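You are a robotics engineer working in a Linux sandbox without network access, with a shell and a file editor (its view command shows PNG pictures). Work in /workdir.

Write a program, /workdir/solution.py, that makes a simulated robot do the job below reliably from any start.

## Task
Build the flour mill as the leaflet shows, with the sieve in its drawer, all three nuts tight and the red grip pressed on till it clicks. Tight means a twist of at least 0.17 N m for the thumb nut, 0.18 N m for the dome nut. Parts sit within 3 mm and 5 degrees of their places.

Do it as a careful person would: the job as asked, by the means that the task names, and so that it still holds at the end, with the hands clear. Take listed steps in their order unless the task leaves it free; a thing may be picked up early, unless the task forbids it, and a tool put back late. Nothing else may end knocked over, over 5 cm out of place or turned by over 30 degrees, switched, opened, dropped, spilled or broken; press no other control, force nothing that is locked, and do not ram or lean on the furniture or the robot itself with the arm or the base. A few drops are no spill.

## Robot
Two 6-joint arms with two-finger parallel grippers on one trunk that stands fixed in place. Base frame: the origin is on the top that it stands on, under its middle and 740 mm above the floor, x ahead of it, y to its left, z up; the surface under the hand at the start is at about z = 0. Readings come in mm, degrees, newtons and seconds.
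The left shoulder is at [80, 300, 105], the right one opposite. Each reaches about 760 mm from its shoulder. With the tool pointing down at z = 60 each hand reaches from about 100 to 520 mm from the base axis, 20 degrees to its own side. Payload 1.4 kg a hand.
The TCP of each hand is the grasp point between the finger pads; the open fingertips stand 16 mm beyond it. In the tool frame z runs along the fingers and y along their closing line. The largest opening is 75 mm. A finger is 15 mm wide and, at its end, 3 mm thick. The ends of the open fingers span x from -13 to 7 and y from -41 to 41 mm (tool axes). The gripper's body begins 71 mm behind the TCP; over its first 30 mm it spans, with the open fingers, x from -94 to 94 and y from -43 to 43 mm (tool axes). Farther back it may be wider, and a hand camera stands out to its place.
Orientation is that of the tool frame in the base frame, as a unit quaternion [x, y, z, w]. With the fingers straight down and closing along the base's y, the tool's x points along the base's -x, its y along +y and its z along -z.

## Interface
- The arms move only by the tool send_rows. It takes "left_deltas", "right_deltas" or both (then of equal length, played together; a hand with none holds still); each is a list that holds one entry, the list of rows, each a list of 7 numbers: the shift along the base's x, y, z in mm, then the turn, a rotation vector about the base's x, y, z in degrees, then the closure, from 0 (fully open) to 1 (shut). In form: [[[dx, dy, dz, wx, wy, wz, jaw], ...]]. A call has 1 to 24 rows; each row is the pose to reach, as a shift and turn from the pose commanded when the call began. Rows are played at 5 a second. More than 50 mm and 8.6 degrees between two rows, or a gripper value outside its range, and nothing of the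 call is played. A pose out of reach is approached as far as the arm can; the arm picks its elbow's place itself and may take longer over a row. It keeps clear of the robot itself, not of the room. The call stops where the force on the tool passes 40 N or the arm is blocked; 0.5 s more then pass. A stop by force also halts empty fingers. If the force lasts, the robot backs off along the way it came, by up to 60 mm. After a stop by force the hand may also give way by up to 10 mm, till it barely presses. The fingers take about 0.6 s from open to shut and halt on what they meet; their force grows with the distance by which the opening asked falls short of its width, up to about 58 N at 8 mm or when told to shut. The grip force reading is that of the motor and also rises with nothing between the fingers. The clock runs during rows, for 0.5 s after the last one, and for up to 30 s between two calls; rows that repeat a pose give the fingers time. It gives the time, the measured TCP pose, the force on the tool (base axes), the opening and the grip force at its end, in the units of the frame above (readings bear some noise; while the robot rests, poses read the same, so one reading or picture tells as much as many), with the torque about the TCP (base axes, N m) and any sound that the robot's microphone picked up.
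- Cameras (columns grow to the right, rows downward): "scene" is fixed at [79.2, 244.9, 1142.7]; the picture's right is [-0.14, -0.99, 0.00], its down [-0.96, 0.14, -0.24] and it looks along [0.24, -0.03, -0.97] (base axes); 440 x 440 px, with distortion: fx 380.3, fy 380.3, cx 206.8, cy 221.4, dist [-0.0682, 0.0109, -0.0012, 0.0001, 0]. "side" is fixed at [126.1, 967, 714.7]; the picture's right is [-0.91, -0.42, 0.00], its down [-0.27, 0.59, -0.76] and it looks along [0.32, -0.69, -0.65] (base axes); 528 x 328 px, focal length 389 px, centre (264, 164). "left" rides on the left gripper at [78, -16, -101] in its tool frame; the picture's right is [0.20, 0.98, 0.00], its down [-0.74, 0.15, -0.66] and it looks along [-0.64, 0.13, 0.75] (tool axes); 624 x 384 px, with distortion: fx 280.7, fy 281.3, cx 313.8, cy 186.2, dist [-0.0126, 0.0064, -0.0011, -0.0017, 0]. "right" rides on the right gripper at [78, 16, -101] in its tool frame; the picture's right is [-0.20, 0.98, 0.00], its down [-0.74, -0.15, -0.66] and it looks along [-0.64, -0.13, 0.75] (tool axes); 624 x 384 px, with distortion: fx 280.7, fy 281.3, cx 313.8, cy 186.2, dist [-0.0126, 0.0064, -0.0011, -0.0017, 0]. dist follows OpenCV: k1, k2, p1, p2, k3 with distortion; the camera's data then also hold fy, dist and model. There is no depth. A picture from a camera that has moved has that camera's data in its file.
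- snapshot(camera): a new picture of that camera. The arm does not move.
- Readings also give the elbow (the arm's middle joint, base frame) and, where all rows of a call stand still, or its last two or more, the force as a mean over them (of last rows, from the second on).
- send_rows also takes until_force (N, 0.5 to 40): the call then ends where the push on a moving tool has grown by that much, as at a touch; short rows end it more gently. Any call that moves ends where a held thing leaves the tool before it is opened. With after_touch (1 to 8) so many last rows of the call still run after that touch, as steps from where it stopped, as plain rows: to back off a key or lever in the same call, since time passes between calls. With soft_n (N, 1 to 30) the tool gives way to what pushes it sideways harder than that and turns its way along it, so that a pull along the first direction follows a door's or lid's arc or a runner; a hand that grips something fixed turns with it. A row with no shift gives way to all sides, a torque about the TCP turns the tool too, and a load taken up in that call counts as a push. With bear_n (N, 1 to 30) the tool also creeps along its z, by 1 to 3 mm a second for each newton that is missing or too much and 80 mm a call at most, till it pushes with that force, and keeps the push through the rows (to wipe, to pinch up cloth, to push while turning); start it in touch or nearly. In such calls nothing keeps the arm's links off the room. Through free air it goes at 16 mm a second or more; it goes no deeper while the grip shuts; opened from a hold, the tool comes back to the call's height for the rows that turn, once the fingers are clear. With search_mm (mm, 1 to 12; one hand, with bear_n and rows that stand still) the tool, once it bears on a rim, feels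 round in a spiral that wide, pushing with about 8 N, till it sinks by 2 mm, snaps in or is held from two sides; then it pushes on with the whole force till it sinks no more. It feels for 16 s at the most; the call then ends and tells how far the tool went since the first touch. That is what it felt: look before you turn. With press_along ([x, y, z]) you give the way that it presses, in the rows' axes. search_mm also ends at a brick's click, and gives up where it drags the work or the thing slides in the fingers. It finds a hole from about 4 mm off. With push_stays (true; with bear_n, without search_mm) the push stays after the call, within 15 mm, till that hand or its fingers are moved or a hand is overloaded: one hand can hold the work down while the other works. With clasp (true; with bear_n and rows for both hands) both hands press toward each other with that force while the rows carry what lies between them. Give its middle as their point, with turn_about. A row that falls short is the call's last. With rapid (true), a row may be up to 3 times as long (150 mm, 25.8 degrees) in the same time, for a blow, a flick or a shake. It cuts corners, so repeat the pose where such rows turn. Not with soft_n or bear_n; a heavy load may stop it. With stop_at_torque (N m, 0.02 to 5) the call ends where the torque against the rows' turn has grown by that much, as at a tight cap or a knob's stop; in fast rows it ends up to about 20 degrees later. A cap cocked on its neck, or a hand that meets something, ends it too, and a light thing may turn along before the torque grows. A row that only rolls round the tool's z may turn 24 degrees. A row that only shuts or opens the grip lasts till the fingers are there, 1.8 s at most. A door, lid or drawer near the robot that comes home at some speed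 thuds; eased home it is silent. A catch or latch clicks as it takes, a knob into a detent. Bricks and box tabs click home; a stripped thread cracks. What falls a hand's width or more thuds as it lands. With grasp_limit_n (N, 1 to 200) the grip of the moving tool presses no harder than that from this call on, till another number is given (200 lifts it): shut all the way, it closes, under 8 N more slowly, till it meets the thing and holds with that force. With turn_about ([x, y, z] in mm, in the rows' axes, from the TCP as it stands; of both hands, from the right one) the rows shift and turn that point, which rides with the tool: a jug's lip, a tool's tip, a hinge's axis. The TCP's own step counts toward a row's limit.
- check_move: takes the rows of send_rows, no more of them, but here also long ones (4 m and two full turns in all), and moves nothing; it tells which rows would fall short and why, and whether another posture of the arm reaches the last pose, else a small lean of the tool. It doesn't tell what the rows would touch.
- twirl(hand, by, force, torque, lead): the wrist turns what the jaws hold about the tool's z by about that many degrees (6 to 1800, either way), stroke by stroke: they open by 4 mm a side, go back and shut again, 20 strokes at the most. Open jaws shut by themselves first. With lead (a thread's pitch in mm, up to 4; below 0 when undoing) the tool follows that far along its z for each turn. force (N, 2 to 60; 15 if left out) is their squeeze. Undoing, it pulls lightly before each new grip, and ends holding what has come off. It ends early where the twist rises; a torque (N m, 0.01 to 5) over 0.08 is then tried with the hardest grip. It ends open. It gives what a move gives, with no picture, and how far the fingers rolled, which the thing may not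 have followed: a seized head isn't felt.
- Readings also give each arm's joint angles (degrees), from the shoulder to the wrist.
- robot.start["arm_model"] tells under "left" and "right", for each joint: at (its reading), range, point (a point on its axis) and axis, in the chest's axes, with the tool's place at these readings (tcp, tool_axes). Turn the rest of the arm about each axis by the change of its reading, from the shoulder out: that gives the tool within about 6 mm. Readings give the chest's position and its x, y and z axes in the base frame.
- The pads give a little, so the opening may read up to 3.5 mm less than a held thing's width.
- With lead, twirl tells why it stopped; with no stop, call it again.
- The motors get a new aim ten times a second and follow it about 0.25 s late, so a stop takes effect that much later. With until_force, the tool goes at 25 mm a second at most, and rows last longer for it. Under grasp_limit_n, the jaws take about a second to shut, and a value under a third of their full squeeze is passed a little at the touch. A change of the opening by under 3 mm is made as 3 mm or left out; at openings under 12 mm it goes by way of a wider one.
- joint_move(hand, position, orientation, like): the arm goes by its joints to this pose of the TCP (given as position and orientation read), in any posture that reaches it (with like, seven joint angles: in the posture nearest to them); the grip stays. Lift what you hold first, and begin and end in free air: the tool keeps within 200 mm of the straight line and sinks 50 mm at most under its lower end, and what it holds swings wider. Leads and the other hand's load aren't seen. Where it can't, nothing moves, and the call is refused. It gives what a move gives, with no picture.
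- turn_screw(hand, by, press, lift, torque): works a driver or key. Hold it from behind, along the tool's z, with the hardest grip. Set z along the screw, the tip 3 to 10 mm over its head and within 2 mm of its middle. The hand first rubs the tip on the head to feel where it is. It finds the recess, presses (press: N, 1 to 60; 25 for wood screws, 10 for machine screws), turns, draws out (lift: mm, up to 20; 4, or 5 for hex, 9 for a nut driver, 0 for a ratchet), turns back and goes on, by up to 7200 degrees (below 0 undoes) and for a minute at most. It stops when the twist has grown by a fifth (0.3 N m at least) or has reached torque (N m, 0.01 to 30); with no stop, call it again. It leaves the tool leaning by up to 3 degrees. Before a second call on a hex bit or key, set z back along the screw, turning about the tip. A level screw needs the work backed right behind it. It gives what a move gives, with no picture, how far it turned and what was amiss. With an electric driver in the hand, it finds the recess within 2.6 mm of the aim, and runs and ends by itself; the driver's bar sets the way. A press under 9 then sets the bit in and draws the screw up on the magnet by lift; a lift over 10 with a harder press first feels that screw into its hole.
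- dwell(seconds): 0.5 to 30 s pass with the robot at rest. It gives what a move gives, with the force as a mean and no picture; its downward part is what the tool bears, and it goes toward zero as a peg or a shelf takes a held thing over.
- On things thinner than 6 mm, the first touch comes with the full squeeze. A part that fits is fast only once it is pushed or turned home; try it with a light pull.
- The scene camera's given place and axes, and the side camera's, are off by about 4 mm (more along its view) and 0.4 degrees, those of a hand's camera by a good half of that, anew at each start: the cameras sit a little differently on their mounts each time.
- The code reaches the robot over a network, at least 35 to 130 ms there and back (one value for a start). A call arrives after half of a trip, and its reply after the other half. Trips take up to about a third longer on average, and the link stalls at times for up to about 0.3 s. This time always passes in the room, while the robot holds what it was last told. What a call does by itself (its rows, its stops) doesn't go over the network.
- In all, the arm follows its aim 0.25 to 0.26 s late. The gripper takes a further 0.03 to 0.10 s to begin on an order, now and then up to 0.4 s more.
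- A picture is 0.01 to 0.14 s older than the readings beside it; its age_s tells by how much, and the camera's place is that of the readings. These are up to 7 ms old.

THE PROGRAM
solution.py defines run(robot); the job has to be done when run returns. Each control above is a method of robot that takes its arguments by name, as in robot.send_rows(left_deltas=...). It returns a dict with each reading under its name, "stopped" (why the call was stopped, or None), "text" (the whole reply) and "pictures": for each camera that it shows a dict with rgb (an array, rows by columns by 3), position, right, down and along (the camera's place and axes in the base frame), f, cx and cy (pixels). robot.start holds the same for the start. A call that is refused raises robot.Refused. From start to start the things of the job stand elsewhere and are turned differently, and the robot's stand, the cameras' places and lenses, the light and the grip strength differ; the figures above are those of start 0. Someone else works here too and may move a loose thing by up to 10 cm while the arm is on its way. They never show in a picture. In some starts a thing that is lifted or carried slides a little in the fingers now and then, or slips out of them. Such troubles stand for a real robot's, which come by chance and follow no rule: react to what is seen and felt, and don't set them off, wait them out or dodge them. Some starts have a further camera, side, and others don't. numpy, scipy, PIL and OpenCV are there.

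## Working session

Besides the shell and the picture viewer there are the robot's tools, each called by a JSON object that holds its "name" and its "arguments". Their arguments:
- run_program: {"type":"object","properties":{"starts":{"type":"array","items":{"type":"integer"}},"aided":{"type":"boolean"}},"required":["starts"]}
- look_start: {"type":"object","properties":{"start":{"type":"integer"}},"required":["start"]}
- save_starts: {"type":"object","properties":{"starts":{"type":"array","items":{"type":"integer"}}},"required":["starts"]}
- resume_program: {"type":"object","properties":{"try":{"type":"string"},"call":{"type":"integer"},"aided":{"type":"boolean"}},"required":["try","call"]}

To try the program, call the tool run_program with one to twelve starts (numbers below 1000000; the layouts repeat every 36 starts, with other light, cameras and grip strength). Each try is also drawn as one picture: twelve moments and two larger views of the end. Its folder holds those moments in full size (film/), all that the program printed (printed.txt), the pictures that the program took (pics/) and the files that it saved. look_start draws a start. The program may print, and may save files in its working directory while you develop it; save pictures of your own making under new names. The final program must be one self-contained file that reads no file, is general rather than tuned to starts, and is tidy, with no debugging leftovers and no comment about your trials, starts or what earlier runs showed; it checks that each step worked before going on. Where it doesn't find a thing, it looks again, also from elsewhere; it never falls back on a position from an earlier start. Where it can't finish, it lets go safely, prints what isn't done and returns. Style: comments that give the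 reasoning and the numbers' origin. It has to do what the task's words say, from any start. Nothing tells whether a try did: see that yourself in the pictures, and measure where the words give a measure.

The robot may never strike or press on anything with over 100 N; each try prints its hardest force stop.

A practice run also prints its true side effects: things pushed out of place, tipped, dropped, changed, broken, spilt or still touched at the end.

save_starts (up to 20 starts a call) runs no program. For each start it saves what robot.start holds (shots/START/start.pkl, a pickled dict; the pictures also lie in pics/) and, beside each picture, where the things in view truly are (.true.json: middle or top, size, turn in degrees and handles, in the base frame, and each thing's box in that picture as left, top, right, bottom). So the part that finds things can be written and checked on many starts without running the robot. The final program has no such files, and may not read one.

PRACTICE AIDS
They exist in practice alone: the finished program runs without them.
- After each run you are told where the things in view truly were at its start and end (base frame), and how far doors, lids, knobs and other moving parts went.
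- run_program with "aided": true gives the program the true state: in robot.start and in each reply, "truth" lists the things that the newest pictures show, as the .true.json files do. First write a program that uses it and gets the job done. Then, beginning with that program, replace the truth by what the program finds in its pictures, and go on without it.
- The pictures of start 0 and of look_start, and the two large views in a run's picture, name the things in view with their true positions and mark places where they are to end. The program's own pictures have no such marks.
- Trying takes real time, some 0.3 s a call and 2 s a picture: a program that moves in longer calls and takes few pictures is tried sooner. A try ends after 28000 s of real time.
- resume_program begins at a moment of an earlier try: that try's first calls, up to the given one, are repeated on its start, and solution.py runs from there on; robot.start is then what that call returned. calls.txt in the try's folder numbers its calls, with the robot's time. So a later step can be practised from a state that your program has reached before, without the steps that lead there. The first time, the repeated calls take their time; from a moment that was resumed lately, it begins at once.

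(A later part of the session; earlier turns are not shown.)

```bash
cd /workdir && cat solution.py | head -5 && wc -l src/*.py && cat src/p55_clear.py && cat tmp/sc.py && cat tmp/sc5.py
```

```text
import sys; sys.path.insert(0,'/workdir/dev')
import x_self4
def run(robot): x_self4.run(robot)
    15 src/p00_head.py
   256 src/p10_geom.py
   128 src/p20_models.py
   179 src/p30_frames.py
   258 src/p40_vision.py
   216 src/p50_arm.py
   161 src/p55_clear.py
   217 src/p60_world.py
   292 src/p62_find.py
   119 src/p64_survey.py
   237 src/p70_handle.py
   193 src/p75_fetch.py
   244 src/p80_fit.py
   111 src/p82_drawer.py
   134 src/p85_screw.py
   130 src/p87_crank.py
   185 src/p90_site.py
    75 src/p95_run.py
  3150 total
# ----------------------------------------------------------------------------
# Keeping clear of things.
# ----------------------------------------------------------------------------


class Body:
    """Solids with points on their edges, for measuring the gap to another body."""

    def __init__(self, solids, gap=6.0):
        self.solids = [s for s in solids if s.reach > 0 and s.colour]
        self.points = skin(self.solids, gap)
        self.middle = (self.points.min(0) + self.points.max(0)) / 2
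        self.reach = norm(self.points - self.middle, axis=1).max()

    def distance(self, points, enough):
        """The least distance of the points from this body, or `enough` if it is more."""
        points = points[np.square(points - self.middle).sum(1) < (self.reach + enough) ** 2]
        for solid in self.solids if len(points) else ():
            near = points[np.square(points - solid.middle).sum(1) < (solid.reach + max(enough, 0)) ** 2]
            if len(near):
                enough = min(enough, solid.distance(near).min())
        return enough

    def gap(self, T, other, other_T, enough):
        D = inverse(T) @ other_T
        if norm(carry(D, other.middle) - self.middle) > self.reach + other.reach + enough:
            return enough
        enough = self.distance(carry(D, other.points), enough)
        return other.distance(carry(inverse(D), self.points), enough)


@functools.lru_cache(maxsize=None)
def body_of(kind):
    return Body(SHAPES[kind])


@functools.lru_cache(maxsize=None)
def fingers_body(opening):
    return Body([Hull(c, "hand") for side in (-1, 1) for c in finger_corners(side, opening)], 8.0)


# The rails, the motor on the roll axis and the camera on its boom, as the other hand's camera shows them.
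PALM = Body([box(-94, 10, -45, 45, -100, -62, "hand"), tube(32, 0, -170, -100, "hand", (-44, 0)),
             box(0, 75, -30, 30, -135, -108, "hand"), box(68, 100, -35, 35, -135, -95, "hand")], 12.0)
LINK_RADIUS = 42.0
# The robot refuses poses with the rails within 60 mm of the axis of an upper arm or foot, or the camera within 36.
OWN_ROOM = np.where(PALM.points[::3, :1] > 12, 36.0, 60.0)


def link_points(base, q, first=1):
    """Points along the middles of an arm's links. The last link bends out round the wrist's yaw motor."""
    _, points, axes = linkage(q)
    points = carry(base, [*points[first:4], points[4] + 55 * axes[4], points[4]])
    return np.vstack([a + np.outer(np.linspace(0, 1, int(norm(b - a) / 25) + 2), b - a)
                      for a, b in zip(points, points[1:])])


class Space:
    """What one arm has to keep clear of, as things stand now. If `alone`, the other arm is taken to be
    parked, and if joint readings are given for it, to stand at those."""

    def __init__(self, arm, without=(), more=(), alone=False, other_at=None):
        world = arm.world
        self.arm, self.base = arm, arm.base.pose
        self.bodies = [(body_of(t.kind), t.pose) for t in world.things
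                       if t.known and t not in without and not any(map(t.rides_on, [arm.tool, *without]))]
        other = world.other(arm)
        q = other.joints.truly(PARKED[other.side] if alone else other.joints.read if other_at is None else other_at)
        T = other.base.pose @ linkage(q)[0]
        self.bodies += [*world.obstacles, *world.clutter, *more, (PALM, T), (fingers_body(round(other.width)), T)]
        self.links = link_points(other.base.pose, q, 0)
        self.feet = np.vstack([a.base.pose[:3, 3] - np.outer((0, 35, 70), UP) for a in (arm, other)])
        self.flimsy = np.array([body is body_of("leaflet") for body, _ in self.bodies])
        self.middles = np.array([carry(T, body.middle) for body, T in self.bodies])
        self.reaches = np.array([body.reach for body, _ in self.bodies])

    def gap_of(self, body, T, enough, berth=0.0):
        pads = self.flimsy * berth
        near = norm(self.middles - carry(T, body.middle), axis=1) < self.reaches + body.reach + enough + pads
        for i in np.flatnonzero(near):
            enough = body.gap(T, *self.bodies[i], enough + pads[i]) - pads[i]
        return enough

    def gap(self, q, opening, load=(), enough=15.0, tips=True, berth=0.0):
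        """The least gap at these joint readings. `load` lists (body, pose in the tool's frame).
        Without `tips` the fingers and the load may be at the table. The leaflets count as larger by
        `berth`: their tops are known poorly, and a touch too light to be felt pushes them away."""
        q = self.arm.joints.truly(q)
        T = self.base @ linkage(q)[0]
        links = link_points(self.base, q)
        for body, at in [(PALM, T), (fingers_body(round(opening)), T)] + [(b, T @ G) for b, G in load]:
            if tips or body is PALM:
                enough = min(enough, carry(at, body.points)[:, 2].min())
            # The palm is allowed 4 mm less, as the big joints' errors act on it by a long lever.
            less = 4 * (body is PALM)
            enough = self.gap_of(body, at, enough + less, berth) - less
        own, hand = np.vstack([self.feet, links[:9]]), carry(T, PALM.points[::3])
        enough = min(enough, (cdist(hand, own) - OWN_ROOM).min(), cdist(hand, self.links).min() - LINK_RADIUS - 10,
                     cdist(links, self.links).min() - 2 * LINK_RADIUS - 10)
        radii = LINK_RADIUS + self.flimsy * berth
        for i in np.flatnonzero(cdist(self.middles, links).min(1) < self.reaches + radii + enough):
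            body, at = self.bodies[i]
            enough = body.distance(carry(inverse(at), links), enough + radii[i]) - radii[i]
        return enough

    def free_between(self, q0, q1, margin, ends, load):
        """Is the straight way in joint space clear? The wider a gap, the longer the next stride. Near the
        (place, gap) ends of the whole route it can't be any clearer than they are."""
        speed = np.abs(q1 - q0) @ np.radians([700, 700, 420, 260, 210, 150])  # bounds any point's way
        t = 0.0
        while t < 1:
            q = q0 + t * (q1 - q0)
            place = (self.base @ linkage(q)[0])[:3, 3]
            gains = [(max(0.0, norm(place - end) - 70) / 6, gap) for end, gap in ends]
            berth = min(margin, *(gain for gain, _ in gains))
            spare = self.gap(q, self.arm.width, load, 60.0, berth=berth)
            spare -= min(margin, *(gap - 2 + gain for gain, gap in gains))
            if spare < 0:
                return False
            t += max(12.0, 1.5 * spare) / max(speed, 1.0)
        return True

    def route(self, goal, random):
        """Joint readings to go through to the goal: straight if it is near, else over the top."""
        arm = self.arm
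        opening, load, start = arm.width, arm.load(), arm.joints.read
        gaps = [self.gap(q, opening, load, 16.0) for q in (start, goal)]
        if gaps[1] < 0:
            raise Trouble("no room for the hand")

        def raised(q, height, inward=0.0):
            T = self.base @ linkage(q)[0]
            out = heading(arm.radial(T[:3, 3]))
            T = shifted(T, UP * height - out * inward)
            for lean in (0, 8, 16, 24, 32, 44)[:3 if arm.keeps_level() else 6]:  # leaning out reaches higher
                high = arm.joints_for(turned(T, np.cross(out, UP) * lean, T[:3, 3]))
                if joint_room(high) > 2:
                    return high
            return None

        @functools.lru_cache(maxsize=None)
        def free(a, b, margin):
            return self.free_between(np.array(a), np.array(b), margin, list(zip(ends, gaps)), load)

        ends = [(self.base @ linkage(q)[0])[:3, 3] for q in (start, goal)]
        ways = [[raised(q, max(0, level - end[2]), inward) for q, end in zip((start, goal), ends)]
                for inward in (0, 60) for level in (130, 170, 210, 250, 290, 320)]
        if norm(ends[1] - ends[0]) < 120 or min(end[2] for end in ends) > 100:
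            ways.insert(0, [])
        for margin in (14.0, 8.0, 4.0, 1.5):
            for t in random.uniform(0.2, 0.8, 50):
                ways.append([raised(start, random.uniform(10, 200), random.uniform(-40, 100)),
                             raised(start + t * (goal - start), random.uniform(40, 260), random.uniform(-40, 160)),
                             raised(goal, random.uniform(10, 200), random.uniform(-40, 100))])
            for way in ways:
                way = [start] + [q for q in way if q is not None] + [goal]
                legs = [(tuple(a), tuple(b)) for a, b in zip(way, way[1:])]
                if (all(self.gap(q, opening, load, margin + 1) >= margin for q in way[1:-1])
                        and all(free(*leg, margin) for leg in legs[:1] + legs[:0:-1])):
                    return way[1:]
        raise Trouble("no clear way")
from ck import *
import re,collections
O=pickle.load(open('/workdir/runs/055_start15/self.pkl','rb'))
D=[]; C=collections.Counter()
for d in O:
    m=re.search(r'\(row (\d+): ([^;]*);',d['text']); k=int(m.group(1))-1 if m else 24; why_=m.group(2) if m else 'ok'
    C[d['side'],d['zone'],why_,'early' if k<9 else '']+=1
    if why_!='ok' and 'meet' not in why_: continue
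    if k<9: continue
    D.append(dict(side=d['side'],zone=d['zone'],free=d['way'][k-1],hit=d['way'][k] if k<24 else None,oq=d['oq'],why=why_,way=d['way'],k=k))
if __name__=='__main__':
    for k,v in sorted(C.items()): print(k,v)
    import matplotlib
from sc import *
import time
from scipy.optimize import minimize
M0=np.diag([1,-1,1,1.])
def frames(side,q,oq):
    M=np.eye(4) if side=='left' else M0; o='right' if side=='left' else 'left'
    def F(s,q):
        T,P,A=linkage(q); b=pose(ARM_BASE[s]); t=rz(q[0])
        return [M@b@X@M for X in (T,pose(P[3],t@ry(q[1]+q[2]+q[3]-180)),pose(P[0],t),pose(P[1],t@ry(q[1])))]
    a,b=F(side,q),F(o,oq)
    return [a[0],a[1], pose((60,300,0)),pose((60,-300,0)),np.eye(4),a[2],a[3],b[2],b[3]]
B=[d for d in D if d['hit'] is not None]
S=[frames(d['side'],(d['free']+d['hit'])/2,d['oq']) for d in B]+[frames(d['side'],d['free'],d['oq']) for d in D if d['hit'] is None]
S=np.array(S); nb=len(B); zone=np.array([d['zone'] for d in B]); step=np.array([norm(linkage(d['free'])[0][:3,3]-linkage(d['hit'])[0][:3,3]) for d in B])
def build(H,Bd):
    # H: (frame, x,y,z,r); Bd: (frames tuple, x,y,z,r)
    hf=np.array([h[0] for h in H]); bi=np.array([i for i,b in enumerate(Bd) for f in b[0]]); bf=np.array([f for b in Bd for f in b[0]])
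    x0=np.r_[np.ravel([h[1:] for h in H]),np.ravel([b[1:] for b in Bd])].astype(float); K=len(H)
    RH,tH,RB,tB=S[:,hf,:3,:3],S[:,hf,:3,3],S[:,bf,:3,:3],S[:,bf,:3,3]
    def f(x,temp,out=False):
        h=x[:4*K].reshape(K,4); b=x[4*K:].reshape(-1,4)[bi]
        ph=np.einsum('nkij,kj->nki',RH,h[:,:3])+tH; pb=np.einsum('nkij,kj->nki',RB,b[:,:3])+tB
        dist=np.sqrt(np.maximum((ph**2).sum(-1)[:,:,None]+(pb**2).sum(-1)[:,None]-2*ph@pb.transpose(0,2,1),1e-6)); G=dist-h[:,3,None]-b[:,3]
        m=G.min((1,2)); W=np.exp((m[:,None,None]-G)/temp); W/=W.sum((1,2),keepdims=True); g=(W*G).sum((1,2))
        if out: return m,G
        g[nb:]=np.minimum(g[nb:],0); L=np.sqrt(g*g+4); wt=np.where(g>0,1.3,1); W=W*(wt*g/L)[:,None,None]; V=W/dist
        gh=ph*V.sum(2)[...,None]-V@pb; gb=pb*V.sum(1)[...,None]-V.transpose(0,2,1)@ph
        Gh=np.c_[np.einsum('nkij,nki->kj',RH,gh),-W.sum((0,2))]; Gb=np.zeros((len(Bd),4)); np.add.at(Gb,bi,np.c_[np.einsum('nkij,nki->kj',RB,gb),-W.sum((0,1))])
        return (wt*L).sum()+2e-4*((x-x0)**2).sum(),np.r_[Gh.ravel(),Gb.ravel()]+4e-4*(x-x0)
    return f,x0,bi
H=[(0,-60,y,-80,30) for y in(-30,30)]+[(0,-10,y,-80,30) for y in(-30,30)]+[(0,-44,0,-130,35),(0,-44,0,-170,35),(0,30,0,-115,20),(0,85,-30,-110,18),(0,85,0,-110,18),(0,0,-25,-5,12),(0,0,25,-5,12),(0,0,-35,-40,15),(0,0,35,-40,15),(1,0,0,-70,35),(1,0,0,0,35)]
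Bd=[((2,3),0,y,z,50) for y in(-45,0,45) for z in(25,65)]+[((4,),0,0,z,r) for z,r in((20,55),(60,45),(110,36),(160,36),(210,36))]+[((5,7),15,y,0,45) for y in(-15,15)]+[((6,8),0,0,z,35) for z in(40,90,140,200)]
f,x,bi=build(H,Bd); t=time.time(); rng=np.random.default_rng(0)
for temp in (6,3,1.5,0.7):
    m=[0*x,0*x]
    for it in range(350):
        L,g=f(x,temp); m[0]=.9*m[0]+.1*g; m[1]=.99*m[1]+.01*g*g; x=x-temp/5*m[0]/(np.sqrt(m[1]/(1-.99**(it+1)))+1e-3)
    g,G=f(x,temp,True); print(temp,round(time.time()-t),'sd',g[:nb].std().round(2),np.percentile(g[:nb],[1,5,25,50,75,95,99]))
K=len(H); w=G.reshape(len(G),-1).argmin(1)[:nb]; hw,bw=w//G.shape[2],bi[w%G.shape[2]]
for i,h in enumerate(H): print('H',h[0],x[4*i:4*i+4],(hw==i).sum())
for i,h in enumerate(Bd): print('B',h[0],x[4*K+4*i:4*K+4*i+4],(bw==i).sum())
for z in range(3): print(z,np.percentile(g[:nb][zone==z],[1,5,50,95,99]))
print('step',np.percentile(step,[5,50,95])); pickle.dump((x,H,Bd),open('/workdir/tmp/scx.pkl','wb'))
```

```bash
cd /workdir && cat src/p50_arm.py && cat src/p95_run.py
```

```text
# ----------------------------------------------------------------------------
# Moving an arm. Poses here are true poses as far as the belief knows them;
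# they are turned into the robot's own terms only when rows are sent.
# ----------------------------------------------------------------------------


class Trouble(Exception):
    """A step did not work; it may be tried again."""


class Lost(Trouble):
    """A thing is not where it was believed to be."""

    def __init__(self, thing, how="is not where it was"):
        super().__init__(f"the {thing.kind} {how}")
        self.thing = thing


STIFFNESS = np.radians([80, 80, 80, 10, 10, 10])  # N m a degree, from pressing on the table
WEIGHTS = {"ring": 2.7, "drawer": 1.7, "crank": 1.2, "hopper": 1.0, "shaft": 1.0}  # N, as the arm feels them
SLACK = np.array([0.6, 0.6, 0.6, 0.17, 0.17, 0.17])  # what the arm's error model leaves unexplained


def lookout(azimuth, roll):
    """Joint readings with the hand 225 mm up and drawn in, from where its camera overlooks the table."""
    return np.array([azimuth, -8, 88, 85, 0, roll], float)


PARKED = {"left": lookout(62, -100), "right": lookout(-60, 100)}


def straining(q, point, force):
    """Joint aims so far beyond q that a point of the tool, if it is stopped, bears with just this force.
    Aiming along the force instead would push sideways too, as the wrist gives more than the arm."""
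    tool, points, axes = linkage(q)
    torques = np.cross(axes, carry(tool, point) - points) @ force / 1000
    return np.clip(q + torques / STIFFNESS, JOINT_LOW, JOINT_HIGH)


def read_pose(reply, side):
    return pose(reply[side + "_position"], Rotation.from_quat(reply[side + "_orientation"]).as_matrix())


class Arm:
    def __init__(self, world, side):
        self.world, self.side, belief = world, side, world.belief
        start = world.robot.start
        self.origin = pose(ARM_BASE[side])
        self.aim = self.read = read_pose(start, side)  # commanded and measured pose, in the robot's terms
        self.base = Frame(belief, None, self.origin, [5, 5, 5, 1, 1, 0.3])
        self.joints = Joints(belief, self.base)
        self.joints.set(solve_joints(inverse(self.origin) @ self.read))
        self.tool = Frame(belief, self.joints, np.eye(4), SLACK)
        self.mount = inverse(self.read) @ Picture(start["pictures"][side]).reported
        self.eye = Frame(belief, self.tool, self.mount, [1.4, 1.4, 3.2, 0.2, 0.2, 0.2])
        self.opening = self.width = float(start[side + "_gripper_width"])  # asked and measured
        self.held, self.clasp = None, 0.0  # the thing in the fingers and their width on it

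    @property
    def pose(self):
        return self.tool.pose

    def note(self, read):
        """Take in a new reading. The farther the arm went, the less the old slack tells of the new."""
        q = solve_joints(inverse(self.origin) @ read)
        if q is None:
            return
        way = norm(q - self.joints.read)
        self.read = read
        self.joints.set(q)
        if way > 0.1:
            keep, cov, rows = math.exp(-way / 20), self.world.belief.cov, self.tool.rows
            cov[rows, :] *= keep
            cov[:, rows] *= keep
            self.tool.local = nudged(np.eye(4), keep * difference(self.tool.local, np.eye(4)))
            self.tool.loosen(SLACK * math.sqrt(1 - keep * keep))
            self.joints.loosen([0.004 * math.sqrt(way)] * 6 + [0] * 6)

    def joints_for(self, T):
        """The joint readings at which the tool truly stands at T; None where it can't."""
        q = solve_joints(inverse(self.base.pose) @ T @ inverse(self.tool.local))
        return None if q is None else 2 * q - self.joints.truly(q - self.joints.errors[:6]) - self.joints.errors[:6]

    def load(self):
        return [(body_of(t.kind), inverse(self.pose) @ t.pose) for t in self.world.things if t.rides_on(self.tool)]

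    def keeps_level(self):
        return len(self.load()) > 1

    def radial(self, place):
        return bearing(place - self.origin[:3, 3])

    def command(self, q):
        return self.origin @ linkage(q)[0]

    def rows(self, aims, openings):
        return [[*(T[:3, 3] - self.aim[:3, 3]).tolist(), *turn_vector(T[:3, :3] @ self.aim[:3, :3].T).tolist(),
                 float(np.clip(1 - opening / FULL_OPENING, 0, 1))] for T, opening in zip(aims, openings)]

    def send(self, aims, openings=None, **options):
        """Play rows; returns why they stopped early, if they did."""
        openings = openings or [self.opening] * len(aims)
        for i in range(0, len(aims), 24):
            part = slice(i, i + 24)
            reply = self.world.call("send_rows", **{self.side + "_deltas": [self.rows(aims[part], openings[part])]},
                                    **options)
            stopped = reply["stopped"] or next((key for key in reply if "out of reach" in key), None)
            self.aim, self.opening = aims[part][-1], openings[part][-1]
            if stopped:
                self.aim = self.read  # a stop sets the robot's command to where the tool is
            if self.held and self.opening == 0 and self.width < self.clasp - max(1.0, self.clasp / 3):
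                thing, self.held = self.held, None
                thing.hand_to(None)
                thing.known = False
                raise Lost(thing, "has slipped out of the fingers")
            if stopped:
                return stopped
        return None

    def grip(self, opening, **options):
        self.send([self.aim], [opening], **options)
        return self.width

    def release(self, play):
        """Open by so much a side. First the strain is taken off the arm, or the freed hand would spring."""
        self.held = None
        self.glide(self.read, 6)
        self.grip(opened(self.width, play))

    def follow(self, corners, step=30.0, turn=6.0):
        """Go through these joint readings, straight between them in joint space."""
        way = [solve_joints(inverse(self.origin) @ self.aim)]
        for goal in corners:
            probe = [self.command(q) for q in np.linspace(way[-1], goal, 9)]
            moves = np.array([difference(b, a) for a, b in zip(probe, probe[1:])])
            n = int(8.3 * max(norm(moves[:, :3], axis=1).max() / step, norm(moves[:, 3:], axis=1).max() / turn)) + 1
            way += list(np.linspace(way[-1], goal, n + 1)[1:])
        # Stretched out, the soft arm swings with a period of about a second: it is eased in and out.
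        n = len(way) - 1
        marks = np.unique(np.r_[0.4, np.arange(1, n), n - np.array([1.45, 0.6, 0.3, 0.1, 0])].clip(0.4))
        aims = [self.command(np.array([np.interp(mark, range(n + 1), q) for q in np.transpose(way)])) for mark in marks]
        return self.send(aims + aims[-1:])

    def go(self, goal):
        """To these joint readings, round whatever is in the way."""
        pace = (30, 6) if self.held else (45, 8)
        stopped = self.follow(map(self.laden, Space(self).route(goal, self.world.random)), *pace)
        if stopped:
            raise Trouble(f"the {self.side} arm was stopped on its way: {stopped}")

    def travel(self, T):
        self.go(self.reachable(T))

    def park(self):
        if norm(self.joints.read - PARKED[self.side]) > 8:
            self.go(PARKED[self.side])

    def reachable(self, T):
        q = self.joints_for(T)
        if joint_room(q) < 0.3:
            raise Trouble("out of reach")
        return q

    def aim_for(self, T):
        return self.command(self.reachable(T))

    def laden(self, q):
        """The joint aims that bring the arm to q in spite of its load's weight."""
        if not self.held:
            return q
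        middle = carry(self.held.local, body_of(self.held.kind).middle)
        return straining(q, middle, UP * WEIGHTS.get(self.held.kind, 0.0))

    def strain(self):
        """How far the command lies beyond the tool, but for what the load's weight explains."""
        return (self.aim - self.command(self.laden(self.joints.read)))[:3, 3]

    def line_to(self, aim, step, start=None):
        start = self.aim if start is None else start
        move = difference(aim, start)
        n = int(max(norm(move[:3]) / step, norm(move[3:]) / 4.0)) + 1
        return [between(start, aim, k / n) for k in range(1, n + 1)]

    def move(self, T, step=15.0, **options):
        """Straight to the true pose T."""
        return self.glide(self.command(self.laden(self.reachable(T))), step, **options)

    def withdraw(self, height):
        """Up from where the fingers are; at the end of the arm's reach also back along them."""
        back = -unit(self.pose[:3, 2] * (1, 1, 0))
        for share, slope in itertools.product((1.0, 0.6, 0.3), (0.0, 0.4, 1.0)):
            T = shifted(self.pose, (UP + back * slope) * height * share)
            if joint_room(self.joints_for(T)) > 0.5:
                return self.move(T)
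        return None

    def push(self, T, step=15.0, **options):
        """Move the command by as much as the tool is short of T, keeping the lag that friction gives."""
        want = self.aim_for(T)
        aim = pose(self.aim[:3, 3] + want[:3, 3] - self.read[:3, 3],
                   want[:3, :3] @ self.read[:3, :3].T @ self.aim[:3, :3])
        return self.glide(aim, step, **options)

    def pressing(self, aim, point, force):
        q = solve_joints(inverse(self.origin) @ aim)
        if q is None:
            raise Trouble("out of reach")
        return self.command(straining(q, point, force))

    def glide(self, aim, step, **options):
        aims = self.line_to(aim, step)
        return self.send(aims + aims[-1:], **options)


def between(T0, T1, t):
    return nudged(T0, difference(T1, T0) * t)
# ----------------------------------------------------------------------------
# The job.
# ----------------------------------------------------------------------------


ATTEMPTS = 9


def steps(world):
    """The leaflet's steps in their order, as (what it is, how it is done)."""
    part = functools.partial
    yield "finding the parts", survey
    yield "the sieve", part(fit_part, thing=world.the("sieve"), seat=SIEVE_SEAT)
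    yield "the drawer", fit_drawer
    unused = list(world.things)
    for seat in STACK[:STACK.index(CRANK_SEAT)]:
        thing = next(t for t in unused if t.kind == seat.kind)
        unused.remove(thing)
        yield f"the {seat.kind}", part(fit_part, thing=thing, seat=seat)
        if seat.pitch:
            yield f"tightening the {seat.kind}", part(tighten_thumb_nut, nut=thing, seat=seat)
    yield "the crank", fit_crank
    yield "the dome nut", part(fit_part, thing=world.the("dome nut"), seat=DOME_SEAT)
    yield "tightening the dome nut", tighten_dome_nut
    yield "pointing the crank", point_crank
    yield "the grip", fit_grip
    yield "pointing the crank again", point_crank


def recover(world, trouble):
    """Get the empty hands clear, and find again what was lost."""
    for arm in world.arms.values():
        if not arm.held and norm(arm.joints.read - PARKED[arm.side]) > 8:
            with contextlib.suppress(Trouble):
                arm.release(6)
                arm.withdraw(45)
    if isinstance(trouble, Lost):
        thing = trouble.thing
        thing.missed.append(thing.place)
        if thing.parent is None or thing.parent.kind == "rack":
            if not search(world, thing):
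                show(world, thing, True)


def insist(world, step):
    """Do a step, trying again where it goes wrong."""
    for attempt in range(ATTEMPTS):
        world.attempt = attempt
        try:
            return step(world)
        except Trouble as trouble:
            if attempt == ATTEMPTS - 1:
                raise
            print(f"Trying again: {trouble}.")
            world.note("TROUBLE", trouble)
            with contextlib.suppress(Trouble):
                recover(world, trouble)


def run(robot):
    world = World(robot)
    todo = list(steps(world))
    try:
        while todo:
            insist(world, todo[0][1])
            del todo[0]
        print("The mill is built.")
    except Trouble as trouble:
        print(f"Giving up: {trouble}. Not done: {', '.join(name for name, _ in todo)}.")
    for arm in world.arms.values():
        with contextlib.suppress(Trouble):
            if arm.held:
                set_aside(arm)
        with contextlib.suppress(Trouble):
            arm.park()
```

```bash
cd /workdir && export PYTHONPATH=$PYTHONPATH:/workdir/tmp:/workdir/dev:/workdir/src OMP_NUM_THREADS=1
printf "import sys; sys.path.insert(0,'/workdir/dev')\nimport go\ndef run(robot): go.run(robot)\n" > solution.py
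sed -i 's/RH,tH,RB,tB=S\[:,hf,:3,:3\],S\[:,hf,:3,3\],S\[:,bf,:3,:3\],S\[:,bf,:3,3\]/RH,tH,RB,tB=S[:,hf][...,:3,:3],S[:,hf][...,:3,3],S[:,bf][...,:3,:3],S[:,bf][...,:3,3]/' tmp/sc5.py && timeout 100 python tmp/sc5.py; cat dev/x_self4.py; python tmp/sc.py 2>&1 | head -40
```

```text
6 11 sd 2.96 [-12.3  -8.7  -5.9  -4.2  -2.5   0.3   3.1]
3 21 sd 2.76 [-9.  -5.8 -3.  -1.6 -0.2  2.8  5.6]
1.5 29 sd 2.48 [-7.3 -4.7 -1.9 -0.5  0.8  3.1  5.3]
0.7 43 sd 2.45 [-7.  -4.3 -1.6 -0.2  1.   3.3  5.6]
H 0 [-78.2 -50.8 -61.3  13.1] 83
H 0 [-66.2  40.6 -60.8  23.4] 74
H 0 [ -5.3 -43.6 -55.2  18.6] 163
H 0 [ -4.8  52.8 -64.   10.1] 58
H 0 [-49.1 -21.7 -72.2  39.7] 41
H 0 [ -40.2    6.7 -176.1   46.2] 3
H 0 [  56.8    3.9 -100.9   -0.2] 4
H 0 [  91.5  -14.4 -111.5    7. ] 111
H 0 [  84.4  -22.9 -112.2    9.6] 82
H 0 [-36.5 -43.3 -26.6   7.4] 50
H 0 [-4.4 34.4  1.7  9.4] 80
H 0 [ -3.8 -34.4   1.7   9.9] 119
H 0 [ -6.   41.8 -38.5  14.2] 79
H 1 [ 84.  -20.1 -88.9   4.2] 18
H 1 [ 20.4 -20.4 -17.7  51.4] 22
B (2, 3) [-10.2 -93.2  42.1  25.2] 12
B (2, 3) [ 19.8 -82.2  42.4  26.8] 67
B (2, 3) [20.8 -3.2 34.5 25.8] 3
B (2, 3) [40.6 18.  88.2 19.4] 32
B (2, 3) [15.  76.3 42.6 31.6] 152
B (2, 3) [-5.3 77.2 41.4 36.8] 56
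B (4,) [-0.5 -0.4 29.3 55.8] 78
B (4,) [ 4.3  5.3 64.4 37.2] 31
B (4,) [-5.8 -1.1 87.8 35.7] 20
B (4,) [-22.5   2.2 155.4  23.1] 10
B (4,) [-53.2  25.  238.8  20.5] 10
B (5, 7) [23.2 -1.7 -4.2 46.7] 293
B (5, 7) [14.4  3.5  4.7 49.4] 79
B (6, 8) [ 5.7  2.  39.3 43.5] 79
B (6, 8) [-3.7 -1.6 90.7 41.8] 34
B (6, 8) [  7.  -14.4 170.1  63. ] 26
B (6, 8) [ -1.9  28.8 233.5  33.8] 5
0 [-5.9 -4.1 -0.3  3.2  5.1]
1 [-7.1 -4.9 -0.2  2.7  3.8]
2 [-9.3 -4.9 -0.   4.   8.4]
step [2.9 4.2 5.1]
from h import *
import re
def run(robot):
    watchdog(420)
    w=World(robot); rng=np.random.default_rng(1); out=[]
    for a in w.arms.values(): rise(a)
    for a in w.arms.values(): a.follow([PARKED[a.side]])
    t0=time.time()
    def model(arm,o,q):
        hand=carry(arm.origin@linkage(q)[0],PALM.points[::3])
        own=np.vstack([a.origin[:3,3]-np.outer((0,35,70),UP) for a in (arm,o)]+[link_points(arm.origin,q)[:9],link_points(o.origin,o.joints.read)[:9]])
        return min((cdist(hand,own)-OWN_ROOM).min(),norm(hand[:,:2],axis=1).min()-45)
    for side,N in (('left',900),('right',450)):
        arm=w.arms[side]; o=w.other(arm); s=1 if side=='left' else -1
        arm.follow([lookout(-20*s,0)]); n=0
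        for k in range(200000):
            if n>=N or time.time()-t0>330: break
            zone=(0,0,0,1,2)[n%5]
            c=[arm.origin[:3,3]*(1,1,0),np.zeros(3),o.origin[:3,3]*(1,1,0)][zone]
            az=rng.uniform(-110,110) if zone<2 else s*rng.uniform(-20,100)
            z=2 if rng.random()<.45 else rng.uniform(2,130)
            p=c+heading(az)*rng.uniform(55,190)+UP*z
            yaw,lean=rng.uniform(0,360),rng.uniform(-42,48)
            T=leaning(p,yaw,lean); q=solve_joints(inverse(arm.origin)@T)
            if joint_room(q)<2 or not -40<model(arm,o,q)<-12: continue
            d=heading(az)*rng.uniform(30,75)+UP*rng.uniform(0,45)
            qs=[solve_joints(inverse(arm.origin)@shifted(T,d*f)) for f in np.linspace(1,0,17)]
            if min(map(joint_room,qs))<2 or model(arm,o,qs[0])<18: continue
            way=list(np.linspace(arm.joints.read,qs[0],9)[1:])+qs[1:]
            try: rep=robot.check_move(**{side+'_deltas':[arm.rows([arm.command(q) for q in way],[40]*24)]})
            except robot.Refused: continue
            n+=1; out.append(dict(side=side,zone=zone,way=np.array(way),oq=o.joints.read.copy(),text=rep['text']))
        arm.follow([PARKED[side]]); print(len(out),time.time()-t0)
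        pickle.dump(out,open('self.pkl','wb'))
('left', 0, 'joint 4 at its end (1 is at the shoulder)', 'early') 1
('left', 0, 'joint 4, 6 at its end (1 is at the shoulder)', 'early') 1
('left', 0, 'joint 6 at its end (1 is at the shoulder)', 'early') 9
('left', 0, 'ok', '') 18
('left', 0, "the arm would meet the robot's body", '') 441
('left', 0, "the arm would meet the robot's body", 'early') 70
('left', 1, 'joint 4, 6 at its end (1 is at the shoulder)', 'early') 1
('left', 1, 'joint 6 at its end (1 is at the shoulder)', 'early') 5
('left', 1, 'ok', '') 55
('left', 1, 'the arm would meet the other arm', 'early') 3
('left', 1, "the arm would meet the robot's body", '') 98
('left', 1, "the arm would meet the robot's body", 'early') 18
('left', 2, 'joint 4 at its end (1 is at the shoulder)', 'early') 1
('left', 2, 'joint 6 at its end (1 is at the shoulder)', 'early') 2
('left', 2, 'ok', '') 5
('left', 2, 'the arm would meet the other arm', '') 70
('left', 2, 'the arm would meet the other arm', 'early') 1
('left', 2, "the arm would meet the robot's body", '') 63
('left', 2, "the arm would meet the robot's body", 'early') 38
('right', 0, 'joint 6 at its end (1 is at the shoulder)', 'early') 4
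('right', 0, 'ok', '') 33
('right', 0, "the arm would meet the robot's body", '') 203
('right', 0, "the arm would meet the robot's body", 'early') 30
('right', 1, 'ok', '') 22
('right', 1, "the arm would meet the robot's body", '') 52
('right', 1, "the arm would meet the robot's body", 'early') 16
('right', 2, 'joint 4 at its end (1 is at the shoulder)', 'early') 1
('right', 2, 'ok', '') 5
('right', 2, 'the arm would meet the other arm', '') 34
('right', 2, 'the arm would meet the other arm', 'early') 2
('right', 2, "the arm would meet the robot's body", '') 26
('right', 2, "the arm would meet the robot's body", 'early') 22
Traceback (most recent call last):
  File "/workdir/tmp/sc.py", line 13, in <module>
    import matplotlib
ModuleNotFoundError: No module named 'matplotlib'
```

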